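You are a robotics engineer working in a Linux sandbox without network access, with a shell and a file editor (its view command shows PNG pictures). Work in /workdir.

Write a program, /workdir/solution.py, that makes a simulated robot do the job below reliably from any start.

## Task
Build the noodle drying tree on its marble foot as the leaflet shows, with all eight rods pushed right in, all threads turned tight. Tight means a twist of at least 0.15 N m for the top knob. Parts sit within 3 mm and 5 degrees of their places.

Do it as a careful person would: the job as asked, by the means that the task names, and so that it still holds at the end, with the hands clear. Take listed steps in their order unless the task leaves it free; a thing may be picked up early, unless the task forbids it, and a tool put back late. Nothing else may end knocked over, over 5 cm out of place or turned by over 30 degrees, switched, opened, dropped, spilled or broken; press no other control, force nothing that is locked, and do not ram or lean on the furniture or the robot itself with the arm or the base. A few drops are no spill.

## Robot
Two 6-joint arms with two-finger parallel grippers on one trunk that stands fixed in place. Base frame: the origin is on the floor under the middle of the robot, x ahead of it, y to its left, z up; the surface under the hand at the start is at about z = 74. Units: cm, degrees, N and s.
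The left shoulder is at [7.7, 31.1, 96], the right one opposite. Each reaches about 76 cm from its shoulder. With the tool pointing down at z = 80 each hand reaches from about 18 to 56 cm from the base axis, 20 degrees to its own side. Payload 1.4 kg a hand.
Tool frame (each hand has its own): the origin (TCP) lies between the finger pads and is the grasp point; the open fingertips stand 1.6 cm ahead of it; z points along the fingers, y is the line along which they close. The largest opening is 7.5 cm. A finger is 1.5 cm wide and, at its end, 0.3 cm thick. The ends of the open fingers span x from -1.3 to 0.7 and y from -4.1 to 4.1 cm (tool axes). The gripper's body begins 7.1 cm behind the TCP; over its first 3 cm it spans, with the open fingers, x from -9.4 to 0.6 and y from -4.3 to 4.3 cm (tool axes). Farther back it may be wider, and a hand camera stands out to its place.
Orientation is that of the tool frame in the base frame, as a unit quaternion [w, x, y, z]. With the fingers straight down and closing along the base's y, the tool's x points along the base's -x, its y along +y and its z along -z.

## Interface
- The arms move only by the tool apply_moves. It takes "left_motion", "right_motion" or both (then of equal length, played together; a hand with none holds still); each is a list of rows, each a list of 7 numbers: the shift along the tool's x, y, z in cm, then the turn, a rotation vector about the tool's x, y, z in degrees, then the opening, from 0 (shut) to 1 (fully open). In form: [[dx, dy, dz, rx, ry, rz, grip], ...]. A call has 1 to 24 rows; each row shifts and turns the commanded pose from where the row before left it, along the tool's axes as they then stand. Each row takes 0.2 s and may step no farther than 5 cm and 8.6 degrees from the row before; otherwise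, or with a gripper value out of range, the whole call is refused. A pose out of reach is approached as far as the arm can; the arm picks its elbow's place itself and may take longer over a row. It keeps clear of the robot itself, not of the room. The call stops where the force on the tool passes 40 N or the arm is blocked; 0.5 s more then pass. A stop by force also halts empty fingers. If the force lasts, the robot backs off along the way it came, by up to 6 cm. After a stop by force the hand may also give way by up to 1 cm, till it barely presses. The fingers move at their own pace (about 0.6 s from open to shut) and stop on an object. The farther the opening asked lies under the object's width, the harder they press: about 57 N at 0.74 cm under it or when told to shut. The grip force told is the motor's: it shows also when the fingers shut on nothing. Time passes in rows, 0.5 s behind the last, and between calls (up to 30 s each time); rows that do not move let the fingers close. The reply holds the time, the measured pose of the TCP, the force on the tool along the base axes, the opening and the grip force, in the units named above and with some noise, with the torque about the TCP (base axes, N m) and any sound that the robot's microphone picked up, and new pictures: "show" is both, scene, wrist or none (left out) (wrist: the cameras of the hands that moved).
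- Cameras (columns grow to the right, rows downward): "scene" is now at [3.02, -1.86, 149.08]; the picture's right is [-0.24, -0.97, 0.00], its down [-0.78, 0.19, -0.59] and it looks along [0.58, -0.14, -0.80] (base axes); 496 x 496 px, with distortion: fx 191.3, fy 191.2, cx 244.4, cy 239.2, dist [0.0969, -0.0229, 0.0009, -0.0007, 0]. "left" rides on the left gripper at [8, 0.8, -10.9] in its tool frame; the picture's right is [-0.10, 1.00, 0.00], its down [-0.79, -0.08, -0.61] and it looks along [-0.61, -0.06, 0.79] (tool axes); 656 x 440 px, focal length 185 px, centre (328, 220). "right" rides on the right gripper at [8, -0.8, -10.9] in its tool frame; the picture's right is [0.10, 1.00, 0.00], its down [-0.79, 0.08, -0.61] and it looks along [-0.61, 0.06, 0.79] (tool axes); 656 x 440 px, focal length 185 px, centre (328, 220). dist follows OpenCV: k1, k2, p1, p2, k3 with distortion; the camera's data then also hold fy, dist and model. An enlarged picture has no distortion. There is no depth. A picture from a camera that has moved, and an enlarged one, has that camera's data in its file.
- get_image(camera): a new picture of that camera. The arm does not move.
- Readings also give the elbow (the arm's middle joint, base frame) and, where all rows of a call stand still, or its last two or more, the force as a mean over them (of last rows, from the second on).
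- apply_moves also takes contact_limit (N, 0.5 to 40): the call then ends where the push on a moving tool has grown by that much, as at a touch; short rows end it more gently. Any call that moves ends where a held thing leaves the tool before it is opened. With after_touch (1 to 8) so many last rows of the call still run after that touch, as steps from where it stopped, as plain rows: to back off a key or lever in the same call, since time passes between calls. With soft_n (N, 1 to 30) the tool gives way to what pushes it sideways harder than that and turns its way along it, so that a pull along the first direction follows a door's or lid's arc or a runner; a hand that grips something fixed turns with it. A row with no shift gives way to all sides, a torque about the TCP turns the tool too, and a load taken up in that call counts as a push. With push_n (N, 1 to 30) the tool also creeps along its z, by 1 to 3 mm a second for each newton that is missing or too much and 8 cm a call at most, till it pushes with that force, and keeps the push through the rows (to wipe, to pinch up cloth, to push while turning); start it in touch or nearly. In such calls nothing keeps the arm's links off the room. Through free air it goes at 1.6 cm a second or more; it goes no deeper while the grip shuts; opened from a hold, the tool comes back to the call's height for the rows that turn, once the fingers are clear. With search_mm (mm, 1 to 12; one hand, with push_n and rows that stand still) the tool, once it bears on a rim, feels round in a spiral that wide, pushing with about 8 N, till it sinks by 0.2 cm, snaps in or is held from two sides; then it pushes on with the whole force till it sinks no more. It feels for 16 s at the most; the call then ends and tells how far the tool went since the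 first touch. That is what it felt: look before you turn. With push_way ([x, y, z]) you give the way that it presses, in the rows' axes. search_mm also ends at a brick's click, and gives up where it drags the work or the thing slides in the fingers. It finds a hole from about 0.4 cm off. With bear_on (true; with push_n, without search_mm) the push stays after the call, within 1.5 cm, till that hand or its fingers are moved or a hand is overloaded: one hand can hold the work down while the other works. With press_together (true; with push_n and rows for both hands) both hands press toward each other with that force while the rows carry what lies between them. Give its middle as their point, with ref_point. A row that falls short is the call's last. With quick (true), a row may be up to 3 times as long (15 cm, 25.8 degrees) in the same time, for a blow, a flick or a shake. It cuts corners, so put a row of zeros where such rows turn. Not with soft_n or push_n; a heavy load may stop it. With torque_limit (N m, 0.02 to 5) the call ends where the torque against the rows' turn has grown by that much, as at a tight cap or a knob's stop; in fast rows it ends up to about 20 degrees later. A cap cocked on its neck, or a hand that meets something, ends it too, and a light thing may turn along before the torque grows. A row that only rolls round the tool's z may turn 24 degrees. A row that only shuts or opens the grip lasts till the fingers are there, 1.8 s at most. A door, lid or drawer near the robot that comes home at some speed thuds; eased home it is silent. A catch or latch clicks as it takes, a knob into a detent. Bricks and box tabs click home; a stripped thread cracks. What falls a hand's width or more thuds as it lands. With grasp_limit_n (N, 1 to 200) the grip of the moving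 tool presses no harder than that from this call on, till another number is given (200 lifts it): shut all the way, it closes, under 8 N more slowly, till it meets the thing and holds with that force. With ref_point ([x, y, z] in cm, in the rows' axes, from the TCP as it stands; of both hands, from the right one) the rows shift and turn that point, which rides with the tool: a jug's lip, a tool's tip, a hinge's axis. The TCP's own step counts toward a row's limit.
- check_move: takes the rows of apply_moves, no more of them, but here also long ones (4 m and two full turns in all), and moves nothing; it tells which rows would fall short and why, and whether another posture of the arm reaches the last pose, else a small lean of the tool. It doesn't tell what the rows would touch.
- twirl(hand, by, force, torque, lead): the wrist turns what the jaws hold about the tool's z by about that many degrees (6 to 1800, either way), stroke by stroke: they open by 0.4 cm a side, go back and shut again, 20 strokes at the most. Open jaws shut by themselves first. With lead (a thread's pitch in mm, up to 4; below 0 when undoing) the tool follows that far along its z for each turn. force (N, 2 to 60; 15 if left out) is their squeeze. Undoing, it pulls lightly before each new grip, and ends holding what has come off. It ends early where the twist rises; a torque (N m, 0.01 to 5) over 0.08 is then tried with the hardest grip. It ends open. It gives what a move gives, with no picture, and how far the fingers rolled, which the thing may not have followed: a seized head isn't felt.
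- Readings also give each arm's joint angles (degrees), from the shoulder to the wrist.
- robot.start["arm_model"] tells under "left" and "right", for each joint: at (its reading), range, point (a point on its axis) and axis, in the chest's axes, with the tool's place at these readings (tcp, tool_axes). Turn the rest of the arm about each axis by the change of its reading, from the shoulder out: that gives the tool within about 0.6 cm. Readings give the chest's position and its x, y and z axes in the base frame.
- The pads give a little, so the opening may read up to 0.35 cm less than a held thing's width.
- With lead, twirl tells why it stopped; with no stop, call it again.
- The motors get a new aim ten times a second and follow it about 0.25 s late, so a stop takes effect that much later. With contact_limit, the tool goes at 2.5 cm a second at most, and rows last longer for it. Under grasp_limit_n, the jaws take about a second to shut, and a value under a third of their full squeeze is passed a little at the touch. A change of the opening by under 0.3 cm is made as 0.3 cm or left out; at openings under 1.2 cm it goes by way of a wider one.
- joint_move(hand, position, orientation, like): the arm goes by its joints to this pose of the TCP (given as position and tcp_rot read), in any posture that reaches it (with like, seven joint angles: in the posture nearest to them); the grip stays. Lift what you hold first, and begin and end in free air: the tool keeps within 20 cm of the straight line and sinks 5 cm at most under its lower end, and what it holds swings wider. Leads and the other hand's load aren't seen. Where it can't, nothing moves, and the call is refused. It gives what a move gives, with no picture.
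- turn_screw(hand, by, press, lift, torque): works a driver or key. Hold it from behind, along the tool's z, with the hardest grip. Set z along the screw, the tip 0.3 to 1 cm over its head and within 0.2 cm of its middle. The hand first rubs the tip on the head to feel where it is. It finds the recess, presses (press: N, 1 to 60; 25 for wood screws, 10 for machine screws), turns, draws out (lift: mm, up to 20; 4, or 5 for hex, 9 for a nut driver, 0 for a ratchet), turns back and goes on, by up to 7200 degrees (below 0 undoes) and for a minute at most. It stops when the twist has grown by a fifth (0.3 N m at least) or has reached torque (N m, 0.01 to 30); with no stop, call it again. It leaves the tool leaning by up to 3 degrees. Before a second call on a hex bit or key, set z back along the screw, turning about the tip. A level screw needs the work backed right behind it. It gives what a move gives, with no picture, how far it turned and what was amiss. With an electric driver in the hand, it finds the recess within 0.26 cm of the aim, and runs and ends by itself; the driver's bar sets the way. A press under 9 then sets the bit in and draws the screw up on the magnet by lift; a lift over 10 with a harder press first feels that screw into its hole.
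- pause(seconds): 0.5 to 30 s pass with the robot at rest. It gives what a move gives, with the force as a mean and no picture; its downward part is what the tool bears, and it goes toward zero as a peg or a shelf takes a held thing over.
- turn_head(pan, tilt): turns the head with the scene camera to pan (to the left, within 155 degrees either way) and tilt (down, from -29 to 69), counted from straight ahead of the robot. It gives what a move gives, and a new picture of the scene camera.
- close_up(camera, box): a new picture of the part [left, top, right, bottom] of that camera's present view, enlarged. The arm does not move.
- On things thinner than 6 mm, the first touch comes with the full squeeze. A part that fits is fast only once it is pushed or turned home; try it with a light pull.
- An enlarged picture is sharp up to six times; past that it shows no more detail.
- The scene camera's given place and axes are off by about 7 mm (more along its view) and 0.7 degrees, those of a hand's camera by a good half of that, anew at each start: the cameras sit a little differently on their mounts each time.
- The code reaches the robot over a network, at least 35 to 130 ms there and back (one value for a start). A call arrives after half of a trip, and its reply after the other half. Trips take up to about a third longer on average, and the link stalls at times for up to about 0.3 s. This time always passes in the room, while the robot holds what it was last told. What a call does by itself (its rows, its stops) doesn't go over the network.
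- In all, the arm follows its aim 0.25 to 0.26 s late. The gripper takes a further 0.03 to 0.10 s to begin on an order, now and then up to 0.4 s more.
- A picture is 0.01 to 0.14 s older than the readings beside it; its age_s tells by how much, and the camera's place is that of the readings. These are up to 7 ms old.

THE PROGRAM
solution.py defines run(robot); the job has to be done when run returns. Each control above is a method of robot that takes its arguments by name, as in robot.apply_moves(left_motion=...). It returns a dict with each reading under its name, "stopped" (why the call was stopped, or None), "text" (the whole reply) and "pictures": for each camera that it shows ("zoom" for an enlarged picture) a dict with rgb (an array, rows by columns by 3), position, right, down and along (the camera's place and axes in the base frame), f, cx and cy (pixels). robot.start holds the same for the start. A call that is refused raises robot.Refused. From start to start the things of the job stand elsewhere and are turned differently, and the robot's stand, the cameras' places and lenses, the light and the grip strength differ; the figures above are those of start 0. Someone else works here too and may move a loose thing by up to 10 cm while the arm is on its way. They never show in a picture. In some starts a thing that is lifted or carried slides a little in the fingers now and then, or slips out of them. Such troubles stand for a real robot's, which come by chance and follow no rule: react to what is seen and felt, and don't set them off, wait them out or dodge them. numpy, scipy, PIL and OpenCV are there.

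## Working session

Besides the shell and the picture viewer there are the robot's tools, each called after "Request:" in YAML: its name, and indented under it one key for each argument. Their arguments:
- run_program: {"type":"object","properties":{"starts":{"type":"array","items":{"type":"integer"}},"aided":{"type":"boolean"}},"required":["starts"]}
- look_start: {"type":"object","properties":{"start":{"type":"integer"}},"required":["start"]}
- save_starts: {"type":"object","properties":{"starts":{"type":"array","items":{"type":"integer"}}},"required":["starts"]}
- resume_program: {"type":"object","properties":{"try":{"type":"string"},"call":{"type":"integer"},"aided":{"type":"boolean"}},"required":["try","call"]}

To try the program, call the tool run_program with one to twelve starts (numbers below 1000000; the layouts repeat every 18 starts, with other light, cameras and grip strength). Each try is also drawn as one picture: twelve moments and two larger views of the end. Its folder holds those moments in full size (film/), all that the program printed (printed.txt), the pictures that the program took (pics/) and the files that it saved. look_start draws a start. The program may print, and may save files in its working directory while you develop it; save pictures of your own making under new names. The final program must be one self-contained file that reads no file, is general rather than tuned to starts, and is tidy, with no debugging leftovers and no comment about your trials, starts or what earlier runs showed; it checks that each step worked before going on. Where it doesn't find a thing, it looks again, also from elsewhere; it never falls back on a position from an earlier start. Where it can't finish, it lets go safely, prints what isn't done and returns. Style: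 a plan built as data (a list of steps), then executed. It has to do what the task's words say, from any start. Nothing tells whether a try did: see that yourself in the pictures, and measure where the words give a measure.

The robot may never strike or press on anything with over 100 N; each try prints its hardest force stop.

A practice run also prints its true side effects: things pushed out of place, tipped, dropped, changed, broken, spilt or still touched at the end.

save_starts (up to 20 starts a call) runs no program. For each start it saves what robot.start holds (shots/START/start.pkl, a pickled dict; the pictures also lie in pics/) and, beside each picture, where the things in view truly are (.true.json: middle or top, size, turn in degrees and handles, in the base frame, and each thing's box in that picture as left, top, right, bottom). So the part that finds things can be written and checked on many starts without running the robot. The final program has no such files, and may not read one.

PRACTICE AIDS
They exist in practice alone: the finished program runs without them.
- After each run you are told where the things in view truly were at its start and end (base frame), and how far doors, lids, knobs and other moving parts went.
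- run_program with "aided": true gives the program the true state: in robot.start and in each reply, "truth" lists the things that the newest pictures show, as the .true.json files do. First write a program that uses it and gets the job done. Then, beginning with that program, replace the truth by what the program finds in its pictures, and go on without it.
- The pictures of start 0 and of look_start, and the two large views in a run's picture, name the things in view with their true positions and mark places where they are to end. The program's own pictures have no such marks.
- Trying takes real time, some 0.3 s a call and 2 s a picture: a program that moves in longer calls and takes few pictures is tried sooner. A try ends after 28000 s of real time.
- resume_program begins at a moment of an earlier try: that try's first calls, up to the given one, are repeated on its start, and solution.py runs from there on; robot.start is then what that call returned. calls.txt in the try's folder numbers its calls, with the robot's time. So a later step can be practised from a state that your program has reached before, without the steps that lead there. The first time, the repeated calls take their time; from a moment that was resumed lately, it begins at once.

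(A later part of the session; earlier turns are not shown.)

```bash
cd /workdir; cat src/b_shape.py src/h_cell.py; cat /tmp/hue.py /tmp/hue2.py; cat dev/sur2.py
```

```text
# ---------------------------------------------------------------- shapes

class Convex:
    """The convex hull of some points, as planes."""

    def __init__(self, points):
        self.points = np.asarray(points, float)
        planes = np.unique(ConvexHull(self.points).equations.round(6), axis=0)
        self.normals, self.offsets = planes[:, :3], planes[:, 3]
        self.low, self.high = self.points.min(axis=0), self.points.max(axis=0)

    def hides(self, points, eye, grow):
        """Which of the points it hides from the eye, when grown by so much."""
        start = points @ self.normals.T + self.offsets - grow
        rate = (eye - points) @ self.normals.T
        cross = -start / np.where(np.abs(rate) < 1e-9, 1e-9, rate)
        enter = np.where(rate < 0, cross, 0).max(axis=1)
        leave = np.where(rate >= 0, cross, 1).min(axis=1)
        return np.maximum(enter, 0) < np.minimum(leave, 1)

    def distance(self, points):
        return (points @ self.normals.T + self.offsets).max(axis=-1)


def square(side, centre=(0, 0), degrees=0.0):
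    corners = [level(degrees + 45 + 90 * k)[:2] * side / np.sqrt(2) for k in range(4)]
    return np.array(corners) + centre


def circle(radius, count=16):
    return np.array([level(360 * k / count)[:2] * radius for k in range(count)])


def at_height(outline, z):
    return np.column_stack([outline, np.full(len(outline), float(z))])


def block(xs, ys, zs):
    return Convex(list(itertools.product(xs, ys, zs)))


class Shape:
    """A rigid thing as the cameras see it: points on its edges, round flanks, solid pieces."""

    def __init__(self, spacing=0.15, bare=False):
        self.spacing, self.bare = spacing, bare
        self.edges, self.creased = np.zeros((0, 4, 3)), np.zeros(0, bool)
        self.flanks = np.zeros((0, 3))
        self.solids, self.core, self.slabs = [], None, []

    def add(self, rows, sharp=True):
        """Take in edge points as rows of point, tangent and the normals of the two faces."""
        self.edges = np.concatenate([self.edges, rows])
        self.creased = np.r_[self.creased, [sharp and row[2] @ row[3] < 0.85 for row in rows]]
        return self

    def edge(self, a, b, face, other_face):
        count = max(2, int(norm(b - a) / self.spacing))
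        self.add([[a + (b - a) * (k + 0.5) / count, unit(b - a), unit(face), unit(other_face)]
                  for k in range(count)])

    def prism(self, outline, low, high, ends=(True, True), hollow=False):
        """The edges of an upright prism, or of a hole of that form."""
        for a, b, c in zip(outline, np.roll(outline, -1, 0), np.roll(outline, -2, 0)):
            bottom, top = at_height([a, b, c], low), at_height([a, b, c], high)
            side, following = np.cross(np.diff(top, axis=0), Z) * (-1 if hollow else 1)
            if high > low:
                self.edge(bottom[1], top[1], side, following)
            if ends[0]:
                self.edge(bottom[0], bottom[1], side, -Z)
            if ends[1]:
                self.edge(top[0], top[1], side, Z)
        return self

    def tower(self, profile):
        """A square body about z from (side, height) points."""
        rings = [at_height(square(side), z) for side, z in profile]
        bands = [np.cross(np.roll(a, -1, 0) - a, b - a) for a, b in zip(rings, rings[1:])]
        faces = [[-Z] * 4] + bands + [[Z] * 4]
        for k, ring in enumerate(rings):
            for j in range(4):
                self.edge(ring[j], ring[(j + 1) % 4], faces[k][j], faces[k + 1][j])
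        for a, b, band in zip(rings, rings[1:], bands):
            if b[0, 2] > a[0, 2]:
                self.solids.append(Convex(np.vstack([a, b])))
                for j in range(4):
                    self.edge(a[j], b[j], band[j - 1], band[j])
        return self

    def solid(self, outline, low, high):
        self.solids.append(Convex(np.vstack([at_height(outline, low), at_height(outline, high)])))
        return self

    def walls(self, outline, hole, low, high):
        """Solid pieces between an outline and a square hole in it."""
        for a, b in zip(hole, np.roll(hole, -1, 0)):
            out = unit(a + b - 2 * hole.mean(axis=0))
            depth = (outline - a) @ out
            points = list(outline[depth > 0])
            for p, q, u, v in zip(outline, np.roll(outline, -1, 0), depth, np.roll(depth, -1)):
                if u * v < 0:
                    points.append(p + (q - p) * u / (u - v))
            self.solid(np.array(points), low, high)
        return self

    def ring(self, T, radius, slopes, sharp=True):
        """A circular edge about T's z between two faces, given as (outward, upward) normals."""
        rows, count = [], max(28, int(6 * radius / self.spacing))
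        for k in range(count):
            out = level(360 * k / count)
            faces = [unit(out * r + Z * z) for r, z in slopes]
            rows.append(np.array([out * radius, np.cross(Z, out), *faces]) @ T[:3, :3].T)
            rows[-1][0] += T[:3, 3]
        return self.add(rows, sharp)

    def lathe(self, profile, rims=()):
        """A round body about z from (radius, height) points, with sharp edges at the named ones."""
        profile = np.array(profile, float)
        steps = np.diff(profile, axis=0)
        faces = [(0, -1)] + [(dz, -dr) for dr, dz in steps] + [(0, 1)]
        for k, (r, z) in enumerate(profile):
            self.ring(shift(z=z), r, faces[k:k + 2], k in rims)
        for (r, z), (dr, dz) in zip(profile, steps):
            if dz > 0:
                count = max(1, int(dz / self.spacing))
                part = (np.arange(count) + 0.5) / count
                rows = np.column_stack([r + dr * part, z + dz * part, np.full(count, dr / dz)])
                self.flanks = np.vstack([self.flanks, rows])
                self.solids.append(Convex(np.vstack([at_height(circle(r), z),
                                                     at_height(circle(r + dr), z + dz)])))
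        return self

    def slab(self, x, y, halves, top):
        """Note a flat top on which things may lie."""
        self.slabs.append((shift(x, y, top), halves))
        return self

    def outline(self, eye):
        """Points and tangents of the edges that face an eye given in the shape's own frame."""
        points, tangents, first, second = self.edges.transpose(1, 0, 2)
        sight = unit(eye - points)
        facing = np.sort([(sight * first).sum(1), (sight * second).sum(1)], axis=0)
        shown = (facing[1] > 0) & ((facing[0] <= 0) | ((facing[0] > 0.1) & self.creased))
        points, tangents = [points[shown]], [tangents[shown]]
        radius, height, slope = self.flanks.T
        cosine = (radius + slope * (eye[2] - height)) / max(norm(eye[:2]), 1e-6)
        real = np.abs(cosine) < 0.97
        for side in (-1, 1):
            phi = np.arctan2(eye[1], eye[0]) + side * np.arccos(cosine[real])
            out = np.column_stack([np.cos(phi), np.sin(phi), 0 * phi])
            points.append(out * radius[real, None] + height[real, None] * Z)
            tangents.append(unit(out * slope[real, None] + Z))
        return np.vstack(points), np.vstack(tangents)

    def showing(self, T, eye):
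        """The part of that outline which the shape at T does not hide itself."""
        points, tangents = self.outline(apply(inv(T), eye))
        keep = slice(None) if self.bare else ~self.hides(T, apply(T, points), eye, -0.015)
        return points[keep], tangents[keep]

    def hides(self, T, points, eye, grow):
        back = inv(T)
        points, eye = apply(back, points), apply(back, eye)
        hidden, sights = np.zeros(len(points), bool), unit(points - eye)
        for solid in self.solids:
            aside = np.linalg.norm(np.cross(sights, (solid.low + solid.high) / 2 - eye), axis=1)
            near = aside < norm(solid.high - solid.low) / 2 + 2 * abs(grow)
            if near.any():
                hidden[near] |= solid.hides(points[near], eye, grow)
        return hidden

    def corners(self):
        return np.vstack([solid.points for solid in self.solids])

    def filling(self):
        """Points inside the piece that has the thing's colour."""
        solids, rng = self.core or self.solids, np.random.default_rng(0)
        sizes = np.array([norm(solid.high - solid.low) for solid in solids])
        picks = [solids[k].points for k in rng.choice(len(solids), 50, p=sizes / sizes.sum())]
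        return np.array([rng.dirichlet(np.full(len(p), 1.5 / len(p))) @ p * 0.85 + 0.15 * p.mean(axis=0) for p in picks])

    def middle(self):
        points = np.vstack([solid.points for solid in self.core or self.solids])
        return (points.min(axis=0) + points.max(axis=0)) / 2
# ---------------------------------------------------------------- the robot and its cameras

SHARP_ZOOM = 6


def stated_camera(picture):
    return frame(picture['position'], picture['along'], np.array(picture['right'], float))


class Cell:
    """The robot together with what it knows of the things around it."""

    def __init__(self, robot):
        self.robot, self.belief = robot, Belief()
        self.arms = {hand: Arm(self, hand) for hand in SIDE}
        self.found, self.unsure, self.furniture, self.table = [], set(), TRUNK, None
        self.tried = {}    # for each part, the grasps with which it has been taken or missed
        self.lenses = {name + ' camera': picture for name, picture in robot.start['pictures'].items()}
        self.belief.head = stated_camera(self.lenses['scene camera'])
        for arm in self.arms.values():
            arm.read(robot.start)
        self.gains = {camera: self.white_balance(camera) for camera in self.lenses}

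    def call(self, control, **arguments):
        reply = getattr(self.robot, control)(**arguments)
        if 'left_position' in reply:
            for arm in self.arms.values():
                arm.read(reply)
        return reply

    def other(self, arm):
        return next(a for a in self.arms.values() if a is not arm)

    def enter(self, name, T, cov):
        if name not in self.found:
            self.found.append(name)
        self.belief.put(name, T, cov)

    def forget(self, name):
        if name in self.found:
            self.found.remove(name)
            self.belief.attach(name, None)

    def knows(self, name):
        return name is None or name in SIDE or (name in self.found and self.knows(self.belief.parents[name]))

    @property
    def things(self):
        return [name for name in self.found if self.knows(name)]

    def room(self, arm=None, moved=None):
        """All that an arm may run into; without an arm, all that stands on the table.

        moved gives other poses to suppose for some things, or None to suppose them gone.
        """
        poses = {name: self.belief[name] for name in self.things if self.belief.parents[name] not in SIDE}
        poses = {name: T for name, T in (poses | (moved or {})).items() if T is not None}
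        points = [apply(T, part_points(kind_of(name))) for name, T in poses.items()]
        if arm:
            points.append(self.other(arm).body().points(self.other(arm).joints))
        slabs = [(T @ top, halves) for name, T in poses.items() for top, halves in shape_of(name).slabs]
        return Room(np.vstack([self.furniture, *points]), slabs)

    def screens(self, camera, skip=()):
        """What may hide a thing from a camera, and by how much to widen it."""
        screens = [(shape_of(name), self.belief[name], -0.3 if 'board' in name else 0.08)
                   for name in self.things if name not in skip]
        for arm in self.arms.values():
            if arm.hand not in skip:
                screens.append((gripper_shape(round(arm.gap, 1)), arm.tool, 0.12 if arm.camera == camera else 0.4))
        return screens + [(PLATE, np.eye(4), 0.2)]

    def in_sight(self, camera, name, share=0.2):
        """Whether, for all that is known, such a share of a thing shows to a camera."""
        view = View(self.lenses[camera], self.belief[camera], camera)
        self.prepare(view, name)
        points = apply(self.belief[name], shape_of(name).filling)
        return np.mean(view.inside(view.project(points)) & ~view.hidden(points)) > share

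    def pixels(self, camera, points):
        """Where points show in a camera's plain picture, and that picture's size."""
        lens = self.lenses[camera]
        view, (k1, k2) = View(lens, self.belief[camera]), lens.get('dist', (0, 0))[:2]
        pixels = view.project(points) - view.centre
        r2 = np.minimum(((pixels / view.f) ** 2).sum(axis=1, keepdims=True), 2.5)
        return view.centre + pixels * (1 + k1 * r2 + k2 * r2 ** 2), view.size

    def white_balance(self, camera):
        """The gains that give the table top, the greenest thing ahead, its own colour in a camera."""
        pixels, size = self.pixels(camera, grid(np.arange(20, 70.0), np.arange(-55, 50.0), [TABLE]))
        columns, rows = pixels[within(pixels, 0, size - 1, 0)].astype(int).T
        colours = cv2.blur(self.lenses[camera]['rgb'], (3, 3))[rows, columns] + 0.5
        colours = colours[within(colours[:, 1:2], 80, 252, 0)]
        if len(colours) < 200:
            return 1.0
        greenness = colours[:, 1] / colours[:, ::2].max(axis=1)
        gains = TABLE_COLOUR / np.median(colours[greenness > 0.94 * np.percentile(greenness, 85)], axis=0)
        gains /= gains.min()
        return gains if gains.max() < 1.35 else 1.0

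    def zoom(self, camera, low, high):
        box = [int(round(v)) for v in (*low, *high)]
        picture = self.call('close_up', camera=camera.split()[0], box=box)['pictures']['zoom']
        return View(picture, self.belief[camera], camera, self.gains[camera])

    def snap(self, camera, points, margin=1.0):
        """An enlarged picture that takes in these points and a margin around them."""
        pixels, size = self.pixels(camera, points)
        border = margin * self.lenses[camera]['f'] / cdist(points, [self.belief[camera][:3, 3]]).min()
        low, high = np.clip([pixels.min(axis=0) - border, pixels.max(axis=0) + border], 0, size)
        half = size * np.clip(((high - low) / size).max(), 1 / SHARP_ZOOM, 1) / 2
        middle = np.clip((low + high) / 2, half, size - half)
        return self.zoom(camera, middle - half, middle + half)

    def prepare(self, view, name):
        """Bring a picture's camera, and what may hide a thing in it, up to date."""
        view.camera, view.screens = self.belief[view.name] @ view.bend, self.screens(view.name, [name])

    def measure(self, view, name, near=None, least=0.4):
        """Fit a thing in a picture just taken and, if it is there, take that in.

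        near is a pose with its doubt to start from, where the belief is too vague for that.
        """
        prior, cov = near or (self.belief[name], 2 * self.belief.doubt(name, view.name) + doubt(0.02, 0.1))
        self.prepare(view, name)
        fit = locate(view, shape_of(name), prior, cov)
        self.note(view, name, fit, prior)
        if fit.support < least or fit.count < 12:
            return False
        noise = self.sight_noise(view, name, fit.pose)
        self.belief.relate(name, view.name, unbiased(fit, prior, cov).pose, fit.information, noise)
        return True

    def measure_others(self, view, name):
        """Take in whatever else lies on the table and shows well in a picture of a thing."""
        for other in self.things:
            if other not in (name, 'leaflet') and self.belief.parents[other] is None:
                self.prepare(view, other)
                points = view.visible(shape_of(other), self.belief[other])[0]
                if len(points) > (20 if other in STANDING else 90):
                    self.measure(view, other, least=0.65)

    @staticmethod
    def sight_noise(view, name, T):
        """What a fit can be off by because the drawn shape is not quite the real one."""
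        seen = apply(T, view.visible(shape_of(name), T)[0])
        middle, size = seen.mean(axis=0), norm(np.ptp(seen, axis=0))
        sight = middle - view.camera[:3, 3]
        carry = lever(T[:3, 3] - middle)
        noise = doubt((0.012, 0.012, 0.012 + 0.04 * norm(sight) / size), 0.05 + 1.2 / size, frame(middle, sight))
        return carry @ noise @ carry.T

    def look(self, camera, *names, points=None, margin=1.5, least=0.4):
        """Take one picture of some things, or of these points of them; tell which were there."""
        if points is None:
            points = np.vstack([apply(self.belief[name], shape_of(name).corners()) for name in names])
        view = self.snap(camera, points, margin)
        return [name for name in names if self.measure(view, name, least=least)]

    def calibrate_hand(self, arm):
        """Find how a hand's camera sits on its mount from where the open fingers show."""
        tips = np.array([(0.6, y, z) for y in (-5.5, 5.5) for z in (-3.5, 1.6)])
        view, tool = self.snap(arm.camera, apply(arm.tool, tips)), arm.tool
        cov = self.belief.doubt(arm.hand, arm.camera)
        fit = locate(view, gripper_shape(round(arm.gap, 1)), tool, cov)
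        if fit.support > 0.6:
            noise = doubt((0.04, 0.01, 0.06), 0.3, tool)
            self.belief.relate(arm.hand, arm.camera, unbiased(fit, tool, cov).pose, fit.information, noise)
        return fit.support > 0.6

    def note_search(self, plan, sharp, name, mark, T):
        pass

    def note(self, view, name, fit, prior):
        pass
"""hue and saturation of parts in the saved hand pictures"""
exec(open('/workdir/dev/sur.py').read().split("if __name__")[0])
import re,collections
out=[]
for d in sorted(glob.glob('/workdir/runs/0[34]*_start*')):
    if not os.path.exists(d+'/shots.pkl') or d.split('/')[-1][:3] not in('030','032','036','040','041'): continue
    log=pickle.load(open(d+'/log.pkl','rb'));start=log[0][2]
    for c,p in start['pictures'].items(): p['rgb']=rd(f'{d}/pics/000_{c}.png')
    class R: pass
    R.start=start;cell=Cell(R)
    files=sorted(glob.glob(d+'/pics/*_zoom.png'),key=lambda f:int(os.path.basename(f).split('_')[0]))
    calls=[k for k,(n,kw,r) in enumerate(log) if n=='close_up']
    if len(calls)!=len(files): print(d,len(calls),len(files));continue
    F=dict(zip(calls,files));S={s['call']:s for s in pickle.load(open(d+'/shots.pkl','rb'))}
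    for l in open(d+'/dbg.txt'):
        m=re.match(r' search\d+ c(\d+) (left|right) +(.*) mark ([\d.]+)',l)
        if m: out.append(dict(run=d,call=int(m[1]),cam=m[2]+' camera',name=m[3],mark=float(m[4]),line=l.strip(),file=F[int(m[1])],pic=log[int(m[1])][2]['pictures']['zoom'],shot=S.get(int(m[1])),gains=cell.gains[m[2]+' camera']))
pickle.dump(out,open('/workdir/dev/searches.pkl','wb'))
by=collections.defaultdict(list)
for o in out:
    if not o['run'].endswith(('start56','start59')): by[kind_of(o['name'])].append(o['mark'])
for k,v in by.items(): print(k,len(v),np.sort(v)[:16])
exec(open('/workdir/dev/sur.py').read().split("if __name__")[0])
import re,collections
D=collections.defaultdict(list)
for d in sorted(glob.glob('/workdir/runs/0[34]*_start*')):
    if not os.path.exists(d+'/shots.pkl') or d.split('/')[-1][:3] not in('030','032','036','040','041'): continue
    log=pickle.load(open(d+'/log.pkl','rb'));start=log[0][2]
    for c,p in start['pictures'].items(): p['rgb']=rd(f'{d}/pics/000_{c}.png')
    class R: pass
    R.start=start;cell=Cell(R)
    files=sorted(glob.glob(d+'/pics/*_zoom.png'),key=lambda f:int(os.path.basename(f).split('_')[0]))
    calls=[k for k,(n,kw,r) in enumerate(log) if n=='close_up'];F=dict(zip(calls,files));S={s['call']:s for s in pickle.load(open(d+'/shots.pkl','rb'))}
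    done=set()
    for l in open(d+'/dbg.txt'):
        m=re.match(r'  fit\d+ c(\d+) (left|right) +(spacer|knob|dark hub|red hub|post) sup ([\d.]+) n \d+ d \[(.*)\]',l)
        if m and float(m[4])>.6 and int(m[1]) in S and m[3] in S[int(m[1])]['poses'] and sum(x[0]==m[3] for x in done)<4:
            c=int(m[1]);s=S[c];T=nudged(s['poses'][m[3]],np.array(m[5].split(),float))
            if T[2,3]>82: continue
            done.add((m[3],c));v=View(dict(log[c][2]['pictures']['zoom'],rgb=rd(F[c])),s['camera'],gains=cell.gains[m[2]+' camera'])
            px=v.project(apply(T,shape_of(m[3]).filling));px=np.round(px[v.inside(px)]).astype(int)
            if len(px)<30: continue
            hsv=cv2.cvtColor(np.minimum(cv2.blur(v.rgb,(3,3))*np.float32(v.gains/255),1),cv2.COLOR_RGB2HSV)[px[:,1],px[:,0]]
            hsv[:,0]=wrap(hsv[:,0]);D[m[3]].append((d[14:],c,hsv))
import matplotlib;matplotlib.use('Agg');import matplotlib.pyplot as plt
fig,ax=plt.subplots(2,3,figsize=(13,8))
for a,(n,col) in zip(ax.ravel(),(('spacer','y'),('knob','b'),('dark hub','k'),('post','g'),('red hub','r'))):
    H=np.vstack([h for _,_,h in D[n]]);a.scatter(H[:,0],H[:,2],s=2,c=H[:,1],vmin=.2,vmax=.9,cmap='jet');a.set_xlim(-20,65);a.set_ylim(0,1);a.set_title(n);a.grid()
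plt.tight_layout();plt.savefig('/tmp/a.png')
exec(open('/workdir/dev/sur.py').read().split("if __name__")[0])
TR={'foot':'marble foot','post board':'post board','rod board':'rod board','stick':'lifting stick','red hub':'red hub','dark hub':'dark hub','knob':'top knob','post':'noodle post','spacer':'hub spacer'}
_ls=load_survey
seed=int(sys.argv[1])
for d in sys.argv[2:]:
    rng=np.random.default_rng(seed*1000+int(d.split('start')[-1]))
    gain=np.exp(rng.normal(0,.045,3))*np.exp(rng.normal(0,.15)) if seed else np.ones(3)
    GAIN=gain;cell=None;import gc;gc.collect()
    marks={};Cell.note_search=lambda s,p,sh,n,m,T:marks.__setitem__(n,m)
    cell,truth=do_survey(d);bad=[]
    for n,t in TR.items():
        if t not in truth: 
            if not cell.knows(n): bad.append(n+'-?')
            continue
        if not cell.knows(n): bad.append(f'{n} missing {marks[n]:.2f}');continue
        e=norm(apply(cell.belief[n],shape_of(n).middle)[:2]-truth[t]['centre'][:2])
        if e>3: bad.append(f'{n} WRONG {marks[n]:.2f} {apply(cell.belief[n],shape_of(n).middle)[:2]}')
    near=cell.furniture[len(TRUNK):]
    print(d[5:],gain,cell.gains['scene camera'],'rods',sum(map(cell.knows,RODS)),'leaflet',cell.knows('leaflet') and cell.belief['leaflet'][:2,3].round(),'clutter minx',near[near[:,0].argmin(),:2].round() if len(near) else None,bad,flush=True)
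```

```bash
cd /workdir; cat dev/e_common.py dev/e_dbg.py dev/e_x.py; cat src/i_watch.py src/n_steps.py
```

```text
import pickle
class Rec:
    def __init__(s,r): s.r=r; s.start=r.start; s.Refused=r.Refused; s.log=[('start',{},s.strip(r.start))]
    def strip(s,d):
        d=dict(d); d['pictures']={c:{k:v for k,v in p.items() if k!='rgb'} for c,p in d.get('pictures',{}).items()}; return d
    def __getattr__(s,n):
        def f(**kw):
            o=getattr(s.r,n)(**kw); s.log.append((n,kw,s.strip(o))); return o
        return f
    def save(s): pickle.dump(s.log,open('log.pkl','wb'))
import pickle,traceback,time,os,builtins
np.set_printoptions(precision=2,suppress=True,linewidth=200)
_n=[0];BASE=[0]
def CN(cell): return BASE[0]+len(getattr(cell.robot,'log',[0]))-1
def _dots(im,view,sh,T,c):
    for u in view.project(apply(T,view.visible(sh,T)[0])):
        cv2.circle(im,tuple(np.round(u*16).astype(int).tolist()),12,c,-1,cv2.LINE_AA,4)
def _shot(self,view):
    if not hasattr(view,'saved'):
        view.saved=1;SHOTS.append(dict(call=getattr(view,'call',None),cam=view.name,camera=view.camera,poses={n:self.belief[n] for n in self.things+list(SIDE)},gaps={h:a.gap for h,a in self.arms.items()}))
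def _note(self,view,name,fit,prior):
    _n[0]+=1
    im=view.rgb.copy();sh=shape_of(name)
    _dots(im,view,sh,prior,(255,0,255));_dots(im,view,sh,fit.pose,(0,255,255))
    cv2.putText(im,f'{_n[0]} {name} {fit.support:.2f} c{CN(self)}',(5,20),0,.6,(255,255,0),2)
    if view.size[0]<700: cv2.imwrite(f'fit_{_n[0]:03d}.jpg',im[...,::-1],[1,85])
    _shot(self,view)
    LOG(f'  fit{_n[0]} c{CN(self)} {view.name[:5]} {name} sup {fit.support:.2f} n {fit.count} d',offset(fit.pose,prior))
def _note_search(self,plan,sharp,name,mark,T):
    _n[0]+=1;view=sharp or plan;im=view.rgb.copy();_shot(self,view)
    if T is not None: _dots(im,view,shape_of(name),T,(0,255,255))
    cv2.putText(im,f'{_n[0]} SEARCH {name} {mark:.2f} c{CN(self)}',(5,20),0,.6,(255,255,0),2)
    if sharp or CN(self)>40 or name=='spacer': cv2.imwrite(f'fit_{_n[0]:03d}.jpg',im[...,::-1],[1,85])
    LOG(f' search{_n[0]} c{CN(self)} {view.name[:5]} {name} mark {mark:.2f}',*(() if T is None else (apply(T,shape_of(name).middle),'tilt',round(angle(T[:3,2],Z)))))
SHOTS=[]
Cell.note=_note;Cell.note_search=_note_search
_log=open('dbg.txt','w')
def LOG(*a): builtins.print(*a,file=_log,flush=True)
def print(*a):
    import sys
    if sys.exc_info()[1] is not None and not isinstance(sys.exc_info()[1],Trouble): traceback.print_exc(file=_log)
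    LOG('>>',*a);builtins.print(*a)
def extra(r): return [l for l in r['text'].split('\n') if not l.startswith(('left_','right_','time','chest','head','left joints','right joints'))]
_call=Cell.call
def _logged(self,control,**kw):
    r=_call(self,control,**kw);self.last=r if 'time' in r else getattr(self,'last',None)
    if control not in('close_up','get_image','turn_head','pause') and (extra(r) or r['stopped']): LOG(f'  ! c{CN(self)}',r['stopped'],extra(r))
    return r
Cell.call=_logged
_zoom=Cell.zoom
def _z(self,*a):
    v=_zoom(self,*a);v.call=CN(self);return v
Cell.zoom=_z
def show(arm,tag,*more):
    r=arm.cell.last
    LOG(f'c{CN(arm.cell)} t{r["time"]:.0f} cpu{time.process_time():.0f}',tag,arm.hand,'p',arm.tool[:3,3],'F',arm.force,'gap',arm.gap,*more)
def checkpoint(c,tag):
    st=dict(call=CN(c),belief=vars(c.belief),arms={h:{k:v for k,v in vars(a).items() if k not in('cell','belief')} for h,a in c.arms.items()},
        cell={k:v for k,v in vars(c).items() if k not in('robot','belief','arms','last','table')},table=c.table.points if c.table else None)
    pickle.dump(st,open(f'ck_{CN(c)}.pkl','wb'));LOG('== checkpoint',tag,'call',CN(c))
def restore(robot,path):
    st=pickle.load(open(path,'rb'));c=Cell.__new__(Cell);vars(c).update(st['cell']);c.robot=robot;c.table=Convex(st['table'])
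    c.belief=Belief();vars(c.belief).update(st['belief']);c.arms={h:Arm(c,h) for h in SIDE}
    for h,a in c.arms.items(): vars(a).update(st['arms'][h])
    if not hasattr(c,'gains'): c.gains={k:c.white_balance(k) if 0 else 1.0 for k in c.lenses}
    BASE[0]=st['call'];c.last=robot.start;return c
def miss(f): return offset(inv(f.seat)@f.belief[f.name],np.eye(4))
def _after(owner,name,g):
    old=owner[name] if isinstance(owner,dict) else getattr(owner,name)
    def new(*a,**k):
        r=old(*a,**k);g(r,*a,**k);return r
    owner.__setitem__(name,new) if isinstance(owner,dict) else setattr(owner,name,new)
def _before(owner,name,g):
    old=owner[name] if isinstance(owner,dict) else getattr(owner,name)
    def new(*a,**k):
        g(*a,**k);return old(*a,**k)
    owner.__setitem__(name,new) if isinstance(owner,dict) else setattr(owner,name,new)
_G=globals()
_after(Fitting,'push',lambda r,f,p,force:show(f.arm,f' push {force:.1f} n{len(p)}',miss(f)))
_after(Fitting,'line_up',lambda r,f:show(f.arm,'lined',miss(f),'doubt',np.sqrt(np.diag(f.belief.doubt(f.name,f.step.base)))))
_after(Fitting,'check',lambda r,f,*a:show(f.arm,'CHECK '+f.name,miss(f),'doubt',np.sqrt(np.diag(f.belief.doubt(f.name,f.step.base)))[:3]))
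_after(Screwing,'twist',lambda r,f:LOG(f'   tw c{CN(f.cell)} {r:.2f} at {f.stroke_angle():.0f} grip',f.cell.last[f.arm.hand+'_finger_force'],'knob in tool',(inv(f.arm.tool)@f.seat@shift(z=2.1+f._h))[:3,3]))
_before(Screwing,'stroke',lambda f,h,*a:setattr(f,'_h',max(h,0)))
_after(Screwing,'stroke',lambda r,f,h,angles,sq,en:LOG(f'stroke c{CN(f.cell)} h {h:.2f} {angles[0]:.0f}..{f.stroke_angle():.0f}/{angles[-1]:.0f} sq {sq} twist {r:.2f}'))
_before(_G,'take',lambda c,ch:LOG(f'TAKE c{CN(c)} cpu{time.process_time():.0f}',ch.name,ch.arm.hand,f'cost {ch.cost:.2f}',ch.grasp[:3,3],'skew',ch.skew,'lean',round(angle(ch.grasp[:3,2],-Z)*np.sign(ch.grasp[0,2]))))
_after(_G,'take',lambda r,c,ch:show(ch.arm,'taken',offset(ch.arm.grip,inv(ch.grasp))))
_before(_G,'set_down',lambda c,ch:LOG('SET DOWN',ch.name,ch.place[:3,3],ch.place[:3,2],ch.skew))
_before(Fitting,'run',lambda f:f.name or checkpoint(f.cell,f.step.part+' '+str([k for k,s in enumerate(f.step.seats) if s is f.place])))
_after(Rechecking,'amiss',lambda r,f,p:LOG('REVIEW',f.name,f.step.base,round(heading(f.seat[:3,2])),f.seen,miss(f),'doubt',np.sqrt(np.diag(f.belief.doubt(f.name,f.step.base)))[:3],r))
_after(Rechecking,'measure_with',lambda r,f,a:LOG('  rv',a.hand,f.name,f'{f.height():.2f}',f'cos {abs(unit(apply(f.seat,7*Z)-f.belief[a.camera][:3,3])@f.seat[:3,2]):.2f}'))
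_before(Review,'carry_out',lambda s,c:checkpoint(c,'review'))
_after(Fitting,'push_again',lambda r,f:LOG('PUSHED AGAIN',f.name,f.arm.hand))
def go_on(cell,first,last=9):
    try:
        for step in PLAN[first:last]: step.carry_out(cell);print('Done:',step.text)
    except Trouble as t: print('Stopped',t)
    stand_clear(cell)
_run=run
def main(robot): _run(robot)
def run(robot):
    robot=Rec(robot)
    try: main(robot)
    except Exception: traceback.print_exc(file=_log);_log.flush();builtins.print('CRASH')
    robot.save();pickle.dump(SHOTS,open('shots.pkl','wb'))
def main(robot):
    d=open('/workdir/dev/which.txt').read().split()
    cell=restore(robot,f'/workdir/runs/{d[0]}/ck_{d[1]}.pkl');step=PLAN[7]
    if len(d)==2:
        used=[cell.belief[n][:3,3] for n in RODS if cell.belief.parents[n]=='red hub']
        for seat in sorted(step.seats,key=lambda s:-norm(apply(cell.belief['red hub']@s,10*Z)-arm_base('left'))):
            if min((norm((cell.belief['red hub']@seat)[:3,3]-u) for u in used),default=9)>.8: persist(cell,Fitting(cell,step,seat).run)
    go_on(cell,8)
# ---------------------------------------------------------------- looking with a free hand

def rest_pose(hand):
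    bearing = 65 * SIDE[hand]
    return aimed(arm_base(hand) + level(bearing) * 29 + 2 * Z, bearing, 15)


def rest(arm):
    if norm(offset(rest_pose(arm.hand), arm.tool)[:3]) > 3:
        arm.travel(rest_pose(arm.hand))


def vantages(arm, point, distances):
    """Tool poses from which the hand's camera has the point in view, clear of the fingers."""
    camera, bearing = mount(arm.hand)[:3, 3], heading(point - arm_base(arm.hand))
    for distance, pitch, swing, aside in itertools.product(
            distances, range(0, 91, 15), range(-75, 76, 15), (0, -28, 28)):
        ahead = camera + distance * rot(X * aside) @ rot(Y * -14) @ Z
        yield aimed(point, bearing + swing, pitch) @ pose(-ahead)


def watch(cell, arm, points, dislike, skip=(), distances=(24, 31), stay=0.3):
    """Bring a free hand to where its camera sees the points; dislike prices a line of sight."""
    middle, screens = points.mean(axis=0), cell.screens(None, [*skip, arm.hand])
    body, room, choices = arm.body(), cell.room(arm), []
    for k, T in enumerate([arm.tool, *vantages(arm, middle, distances)]):
        if arm.spare(T) > 3:
            eye = View(cell.lenses[arm.camera], T @ cell.belief.values[arm.camera])
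            if eye.inside(eye.project(points), 25).all():
                sight = middle - eye.camera[:3, 3]
                cost = dislike(unit(sight)) + norm(sight) / 25 + 2.5 * np.exp(-(arm.spare(T) - 2) / 7)
                choices.append((cost - stay * (k == 0), k, T, eye.camera[:3, 3]))
    best = (np.inf, None, None)
    for cost, k, T, eye in sorted(choices, key=lambda c: c[:2]):
        if cost < best[0] and body.clearance(joints_for(arm.hand, T), room) > (2.5 if k else 1.5):
            hidden = np.zeros(len(points), bool)
            for shape, place, grow in screens + [(gripper_shape(round(arm.gap, 1)), T, 0.1)]:
                hidden |= shape.hides(place, points, eye, grow + 0.3)
            best = min(best, (cost + 3 * hidden.mean(), k, T), key=lambda c: c[0])
    if best[1]:
        arm.travel(best[2])
    return best[1] is not None


def across(axis, other):
    """Prices a line of sight that is to run across another and a little against an axis."""
    return lambda sight: 2 * (sight @ unit(other)) ** 2 + 2 * (sight @ axis + 0.25) ** 2


def along(direction):
    return lambda sight: 3 * (1 - sight @ unit(direction))
# ---------------------------------------------------------------- the plan

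@dataclass
class Step:
    """One picture of the leaflet. Lengths are in cm, along the way on which the part goes in."""
    text: str
    part: str
    base: str
    seats: list            # the part's poses in the base's frame
    stroke: float          # from the mouth to the seat
    lead: float            # once the hand has gone on this far, the part has found its way
    margin: float          # what to take into a picture around the mouth
    force: float = 7.0     # N, the firmest push
    give: float = 0.1      # how far the seat gives way to a push
    leeway: float = 0.3    # how far the part may seem to be short of its seat
    skill: type = Fitting

    def carry_out(self, cell):
        """Fill the seats, those first that are farthest from the left arm."""
        def distance(seat):
            return norm(apply(cell.belief[self.base] @ seat, 10 * Z) - arm_base('left'))

        for seat in sorted(self.seats, key=distance, reverse=True):
            persist(cell, self.skill(cell, self, seat).run)


@dataclass
class Review:
    """A last look at the seats of some steps, whose parts may have been nudged since."""
    text: str
    steps: list

    def measure(self, cell):
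        checks = [Rechecking(cell, step, seat) for step in self.steps for seat in step.seats]
        checks[0].allow_play()
        for arm in cell.arms.values():
            rest(cell.other(arm))
            for check in sorted(checks, key=lambda check: heading(check.seat[:3, 2]) % 180):
                check.measure_with(arm)
        return checks

    def carry_out(self, cell):
        for pushes in range(3):
            amiss = [check for check in persist(cell, lambda: self.measure(cell)) if check.amiss(pushes)]
            beyond_reach = [check for check in amiss if check.seen and check.way_to_push() is None]
            for check in amiss:
                if check not in beyond_reach:
                    persist(cell, check.run)
            if amiss == beyond_reach:
                break
        if beyond_reach:
            raise Missing(f'the {beyond_reach[0].name} is not right home, and cannot be reached')


def onto_post(text, part, height, degrees=0, **more):
    seat = shift(z=SHOULDER + height) @ turn(Z, degrees)
    return Step(text, part, 'post', [seat], POST_LENGTH - SHOULDER - height, **more)


def rods_into(hub, floor, lead):
    seats = [frame(level(90 * k) * floor + Z * HUB_HEIGHT / 2, level(90 * k), Z) for k in range(4)]
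    return Step(f'push four rods into the {hub}', 'rod', hub, seats, HUB_RADIUS - floor, lead, 3.0,
                force=2.5, give=0.3, leeway=0.2)


TRUNK_STEPS = [
    Step('stand the lifting stick in the foot', 'stick', 'foot', [shift(*STICK_HOLE, -STICK_HOLE_DEPTH)],
         STICK_HOLE_DEPTH, 0.8, 2.0),
    Step('stand the post in the foot', 'post', 'foot', [shift(z=-POST_HOLE_DEPTH)], POST_HOLE_DEPTH, 0.8, 2.6),
    onto_post('slide the dark hub onto the post', 'dark hub', 0, lead=2.0, margin=3.8),
    onto_post('slide the spacer onto the post', 'spacer', HUB_HEIGHT, lead=2.0, margin=2.4),
    onto_post('slide the red hub onto the post', 'red hub', HUB_HEIGHT + SPACER_HEIGHT, 45, lead=2.0, margin=3.8),
    onto_post('screw the knob on tight', 'knob', 2 * HUB_HEIGHT + SPACER_HEIGHT, lead=0.2, margin=2.4,
              force=4.0, leeway=0.2, skill=Screwing),
]
ROD_STEPS = [rods_into('dark hub', 0.8, lead=1.3), rods_into('red hub', 1.13, lead=1.9)]
PLAN = [*TRUNK_STEPS, *ROD_STEPS, Review('make sure that all eight rods are right in', ROD_STEPS)]


def persist(cell, action, tries=6):
    """Carry an action out; after a trouble, take stock and try again."""
    for left in reversed(range(tries)):
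        try:
            return action()
        except Missing:
            raise
        except Trouble as trouble:
            print(f'Trouble: {trouble}.')
            if not left:
                raise
            if isinstance(trouble, Lost):
                cell.forget(trouble.name)
                spot(cell, scene_from_above(cell), trouble.name)


def get_ready(cell):
    for arm in cell.arms.values():
        arm.glide(shift(z=max(0, 96 - arm.tool[2, 3])) @ arm.tool)
    survey(cell)
    for arm in cell.arms.values():
        persist(cell, lambda: (cell.knows('foot') or find(cell, 'foot'), calibrate(cell, arm)))
    for name in PARTS:
        if not cell.knows(name):
            persist(cell, lambda: find(cell, name))


def lay_out(cell, steps):
    """While nothing stands in the way yet, move the parts that could not be taken in their turn."""
    built = {}
    for step in steps:
        seat = built.get(step.base, cell.belief[step.base]) @ step.seats[0]
        with contextlib.suppress(Missing):    # it may yet come free when the parts before it are gone
            persist(cell, lambda: way_to_take(cell, step.part, lambda: seat, step.stroke, built))
        built[step.part] = seat


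def stand_clear(cell):
    """Set down whatever is held, and take the hands away."""
    for arm in cell.arms.values():
        try:
            if arm.held:
                put_away(cell, arm)
            rest(arm)
        except Exception as trouble:
            print(f'The {arm.hand} hand is not clear: {trouble}.')


def run(robot):
    cell, to_do = Cell(robot), list(PLAN)
    try:
        get_ready(cell)
        lay_out(cell, TRUNK_STEPS)
        while to_do:
            to_do[0].carry_out(cell)
            print(f'Done: {to_do.pop(0).text}.')
    except Exception as trouble:    # whatever it is, the hands are still taken away
        print(f'Stopped: {trouble}.')
    stand_clear(cell)
    for step in to_do:
        print(f'Not done: {step.text}.')
```

```bash
cd /workdir; head -60 runs/041_start59/dbg.txt | cut -c1-170; echo; head -60 runs/041_start56/dbg.txt | cut -c1-170
```

```text
 search1 c20 scene foot mark 0.98 [39.   11.42 75.23] tilt 0
  fit2 c20 scene foot sup 0.96 n 360 d [ 0.01  0.   -0.02 -0.01 -0.02  0.  ]
 search3 c20 scene post board mark 0.83 [ 33.86 -20.29  74.37] tilt 0
  fit4 c20 scene post board sup 0.72 n 282 d [ 0.   -0.   -0.01 -0.02 -0.03  0.  ]
 search5 c20 scene rod board mark 0.83 [33.   35.56 74.28] tilt 0
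  fit6 c20 scene rod board sup 0.80 n 250 d [-0.   -0.    0.   -0.02  0.01 -0.  ]
 search7 c20 scene leaflet mark 0.91 [ 54.3  -21.24  76.87] tilt 0
  fit8 c20 scene leaflet sup 0.96 n 131 d [-0.01  0.    0.01 -0.01  0.01 -0.01]
  fit9 c20 scene rod 1 sup 0.64 n 183 d [-0.01  0.01 -0.03 -0.02 -0.    0.08]
  fit10 c20 scene rod 2 sup 0.55 n 183 d [-0.   -0.    0.02  0.08  0.02  0.01]
  fit11 c20 scene rod 3 sup 0.58 n 183 d [ 0.    0.   -0.01 -0.05 -0.01  0.02]
  fit12 c20 scene rod 4 sup 0.73 n 183 d [ 0.01  0.01 -0.01  0.03  0.01 -0.06]
  fit13 c20 scene rod 5 sup 0.62 n 183 d [ 0.    0.   -0.   -0.01 -0.    0.  ]
  fit14 c20 scene rod 6 sup 0.56 n 182 d [-0.01 -0.04  0.15 -0.35 -0.07  0.56]
  fit15 c20 scene rod 7 sup 0.68 n 182 d [ 0.    0.   -0.   -0.01 -0.   -0.01]
  fit16 c20 scene rod 8 sup 0.42 n 178 d [-0.07  0.01 -0.61  0.16  0.03 -0.07]
 search17 c20 scene stick mark 0.79 [ 38.43 -17.28  76.03] tilt 90
  fit18 c20 scene stick sup 0.76 n 403 d [ 0.01 -0.   -0.01  0.    0.08 -0.  ]
 search19 c20 scene red hub mark 0.91 [ 22.31 -14.98  76.26] tilt 0
  fit20 c20 scene red hub sup 0.82 n 386 d [-0.   -0.    0.   -0.04 -0.04 -0.16]
 search21 c20 scene dark hub mark 0.75 [24.79 -3.93 76.19] tilt 1
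  fit22 c20 scene dark hub sup 0.52 n 349 d [ 0.01 -0.   -0.   -0.15 -0.19  0.37]
 search23 c20 scene knob mark 0.71 [ 26.73 -31.1   76.52] tilt 103
  fit24 c20 scene knob sup 0.56 n 207 d [ 0.01  0.01 -0.   -0.38 -0.01  0.17]
 search25 c20 scene post mark 0.66 [ 43.71 -20.15  76.13] tilt 90
  fit26 c20 scene post sup 0.71 n 614 d [-0.01  0.    0.02  0.01 -0.11  0.01]
 search27 c20 scene spacer mark 0.76 [ 20.97 -29.89  76.81] tilt 0
  fit28 c20 scene spacer sup 0.80 n 362 d [-0.    0.    0.01 -0.05 -0.01  0.03]
  fit29 c23 left  foot sup 0.89 n 340 d [-0.41 -0.52 -0.44  1.89 -0.85 -3.64]
  fit30 c25 left  foot sup 0.82 n 366 d [-0.1  -0.13  0.12 -0.49 -0.03  0.26]
  fit31 c27 left  foot sup 0.81 n 421 d [-0.18 -0.06  0.06 -0.67  0.76 -0.17]
  fit32 c32 right foot sup 0.81 n 341 d [ 0.55 -1.22 -0.88 -2.6   2.14  2.71]
  fit33 c34 right foot sup 0.79 n 407 d [-0.29  0.1  -0.19 -0.15  0.65  0.13]
  fit34 c36 right foot sup 0.76 n 375 d [ 0.09 -0.08  0.06  0.08  0.06 -0.09]
  fit35 c38 right foot sup 0.75 n 92 d [-0.23  0.01 -0.27 -0.12  0.45  0.01]
  fit36 c38 right post board sup 0.97 n 56 d [ 0.07 -0.08 -0.04 -0.02 -0.04  0.16]
  fit37 c38 right post sup 0.80 n 621 d [-0.05 -0.05  0.07  0.37 -0.67  0.23]
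 search38 c38 right stick mark 0.85 [ 38.38 -17.49  75.86] tilt 91
  fit39 c38 right stick sup 0.86 n 388 d [ 0.01  0.02 -0.01  0.23 -0.52  0.06]
  fit40 c39 right foot sup 0.67 n 26 d [-0.05  0.    0.01  0.02  0.04  0.03]
  fit41 c39 right post board sup 0.98 n 82 d [ 0.02  0.01 -0.02 -0.04  0.    0.02]
  fit42 c39 right stick sup 0.85 n 391 d [ 0.04  0.05 -0.09  0.46 -0.59  0.18]
 search43 c39 right post mark 0.75 [ 43.6  -20.58  76.24] tilt 90
  fit44 c39 right post sup 0.78 n 621 d [-0.01 -0.    0.01 -0.01 -0.2   0.01]
  fit45 c41 right foot sup 0.73 n 78 d [ 0.08 -0.04 -0.01 -0.03 -0.18 -0.02]
  fit46 c41 right post board sup 0.56 n 44 d [ 0.01  0.02 -0.02  0.   -0.   -0.04]
  fit47 c41 right red hub sup 0.86 n 328 d [-0.1  -0.05  0.11 -0.18  0.54  0.11]
 search48 c41 right dark hub mark 0.86 [24.75 -4.55 76.22] tilt 16
  fit49 c41 right dark hub sup 0.74 n 320 d [-0.    0.    0.    0.01 -0.   -0.07]
  fit50 c43 right post board sup 0.85 n 37 d [-0.01 -0.1   0.09 -0.2   0.08 -0.02]
  fit51 c43 right knob sup 0.29 n 163 d [ 0.15 -0.12 -0.25  0.07 -0.7  -0.37]
 search52 c43 right spacer mark 0.61 [ 20.9  -30.25  76.84] tilt 1
  fit53 c43 right spacer sup 0.80 n 289 d [ 0.    0.01  0.03 -0.08  0.04 -0.05]
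TAKE c43 cpu60 spacer right cost 0.39 [0.16 0.   2.58] skew 0 lean -15
  fit54 c45 right spacer sup 0.78 n 302 d [-0.03 -0.02 -0.03  0.71  0.05  0.3 ]
  fit55 c47 right spacer sup 0.72 n 322 d [ 0.06  0.    0.02 -0.06  0.05 -0.13]
c52 t109 cpu61 taken right p [ 21.66 -30.28  82.62] F [ 0.1 -0.8 -1.2] gap 2.52 [-0.07 -0.    0.03  0.   -0.26  0.  ]
SET DOWN spacer [ 24.   -24.    74.97] [0. 0. 1.] 0
  fit56 c59 right post board sup 0.96 n 37 d [-0.08 -0.07 -0.03 -0.1   0.13  0.01]
  fit57 c59 right red hub sup 0.76 n 328 d [ 0.    0.   -0.02  0.53 -0.1   0.06]

 search1 c25 scene foot mark 0.91 [40.64  5.11 75.5 ] tilt 0
  fit2 c25 scene foot sup 0.86 n 462 d [ 0.01  0.   -0.01  0.    0.01 -0.01]
 search3 c25 scene post board mark 0.83 [ 36.15 -25.74  74.4 ] tilt 0
  fit4 c25 scene post board sup 0.68 n 336 d [-0.    0.01  0.01 -0.01  0.04 -0.01]
 search5 c25 scene rod board mark 0.95 [35.24 28.71 74.46] tilt 0
  fit6 c25 scene rod board sup 0.91 n 288 d [ 0.    0.   -0.    0.01  0.02  0.01]
 search7 c25 scene leaflet mark 0.87 [ 58.77 -30.03  76.81] tilt 0
  fit8 c25 scene leaflet sup 0.91 n 131 d [-0.01 -0.    0.01 -0.01  0.   -0.01]
  fit9 c25 scene rod 1 sup 0.63 n 182 d [-0.   -0.    0.01 -0.03  0.   -0.01]
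  fit10 c25 scene rod 2 sup 0.72 n 183 d [-0.    0.    0.   -0.01  0.   -0.01]
  fit11 c25 scene rod 3 sup 0.62 n 183 d [ 0.   -0.   -0.    0.02 -0.    0.02]
  fit12 c25 scene rod 4 sup 0.62 n 183 d [ 0.01  0.   -0.01 -0.03  0.    0.03]
  fit13 c25 scene rod 5 sup 0.68 n 183 d [ 0.    0.   -0.   -0.01  0.    0.01]
  fit14 c25 scene rod 6 sup 0.58 n 183 d [-0.    0.    0.01 -0.04  0.   -0.01]
  fit15 c25 scene rod 7 sup 0.67 n 182 d [-0.19  0.04 -0.27  0.22 -0.   -0.75]
  fit16 c25 scene rod 8 sup 0.67 n 183 d [ 0.01 -0.01  0.01 -0.01  0.    0.11]
 search17 c25 scene stick mark 0.76 [ 40.97 -22.39  75.69] tilt 90
  fit18 c25 scene stick sup 0.75 n 397 d [ 0.   -0.   -0.01 -0.01  0.03 -0.01]
 search19 c25 scene red hub mark 0.92 [ 34.63 -23.11  76.11] tilt 1
  fit20 c25 scene red hub sup 0.86 n 373 d [ 0.02 -0.01 -0.04 -0.05 -0.05 -0.58]
 search21 c25 scene dark hub mark 0.90 [ 26.05 -14.13  76.16] tilt 1
  fit22 c25 scene dark hub sup 0.77 n 387 d [ 0.01 -0.01 -0.03 -0.05 -0.13  0.1 ]
 search23 c25 scene knob mark 0.70 [ 42.17 -39.27  76.57] tilt 0
  fit24 c25 scene knob sup 0.48 n 265 d [-0.01 -0.01 -0.06 -0.05  0.01 -0.  ]
 search25 c25 scene post mark 0.70 [ 46.52 -24.22  76.07] tilt 90
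  fit26 c25 scene post sup 0.77 n 638 d [ 0.01 -0.   -0.01 -0.02 -0.12 -0.02]
 search27 c25 scene spacer mark 0.33 [ 24.51 -19.35  76.24] tilt 90
  fit28 c28 left  foot sup 0.84 n 342 d [-0.83 -0.48 -0.13 -1.96  1.78  0.77]
  fit29 c30 left  foot sup 0.78 n 460 d [-0.21 -0.11  0.01  0.17  0.27 -0.03]
  fit30 c32 left  foot sup 0.81 n 395 d [-0.12 -0.01 -0.12  0.17 -0.04  0.01]
  fit31 c37 right foot sup 0.82 n 388 d [ 0.2   1.94  0.83  2.96 -3.18 -1.43]
  fit32 c39 right foot sup 0.77 n 462 d [-0.28 -0.12 -0.15 -0.31  0.8   0.18]
  fit33 c41 right foot sup 0.90 n 402 d [ 0.02 -0.04  0.08  0.08 -0.25 -0.3 ]
 search34 c64 scene spacer mark 0.32 [24.13 20.56 76.95] tilt 71
  fit35 c67 left  post board sup 0.80 n 64 d [ 0.02 -0.07  0.4  -0.6   0.18  0.21]
  fit36 c67 left  red hub sup 0.88 n 251 d [-0.16 -0.06  0.01  0.03  0.65  0.22]
  fit37 c67 left  dark hub sup 0.82 n 304 d [-0.09  0.01  0.08  0.48  1.27 -0.48]
 search38 c67 left  spacer mark 0.38 [ 30.55 -30.27  76.58] tilt 93
  fit39 c71 right post board sup 0.78 n 95 d [ 0.13  0.03  0.09  0.02 -0.11  0.17]
  fit40 c71 right stick sup 0.88 n 155 d [ 0.06  0.07 -0.19 -0.59 -1.21 -0.18]
  fit41 c71 right red hub sup 0.78 n 379 d [ 0.02  0.03 -0.08  0.13 -0.13 -0.08]
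  fit42 c71 right dark hub sup 0.77 n 307 d [-0.02 -0.01 -0.02  0.12 -0.11  0.02]
 search43 c71 right spacer mark 0.30 [ 25.54 -33.8   76.23] tilt 91
  fit44 c73 right post board sup 0.62 n 139 d [-0.72 -0.03 -0.47 -0.48  0.43 -0.1 ]
  fit45 c73 right dark hub sup 0.85 n 158 d [-0.83  0.1  -0.51 -0.43  1.14  0.15]
 search46 c73 right spacer mark 0.00 [ 16.75 -38.84  75.65] tilt 0
  fit47 c75 right foot sup 0.90 n 135 d [ 0.12 -0.06  0.19  0.03 -0.09 -0.11]
  fit48 c75 right post board sup 0.95 n 37 d [ 0.06 -0.02 -0.01 -0.05  0.01 -0.01]
  fit49 c75 right dark hub sup 0.73 n 311 d [-0.03  0.01  0.09 -0.02  0.08  0.03]
 search50 c75 right spacer mark 0.43 [ 23.6  -17.75  76.34] tilt 87
  fit51 c77 right post board sup 0.63 n 64 d [-0.1  -0.02 -0.05  0.04  0.08  0.01]
 search52 c77 right spacer mark 0.04 [ 25.42 -42.49  76.19] tilt 26
  fit53 c79 right post board sup 0.97 n 99 d [-0.13 -0.12 -0.17 -0.03  0.21  0.  ]
  fit54 c79 right stick sup 0.71 n 393 d [ 0.04  0.02 -0.03  0.   -0.67 -0.12]
  fit55 c79 right red hub sup 0.75 n 333 d [ 0.03 -0.02  0.01  0.11  0.2  -0.04]
  fit56 c79 right dark hub sup 0.79 n 285 d [ 0.01  0.01 -0.01  0.1   0.12 -0.03]
  fit57 c79 right post sup 0.89 n 515 d [ 0.03 -0.03 -0.11 -0.06  0.46  0.06]
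 search58 c79 right spacer mark 0.31 [ 42.33 -22.25  76.18] tilt 89
  fit59 c81 right post board sup 0.99 n 40 d [ 0.01 -0.16 -0.03 -0.12 -0.02  0.07]
  fit60 c81 right stick sup 0.77 n 362 d [-0.09  0.   -0.02 -0.25  1.26 -0.  ]
```

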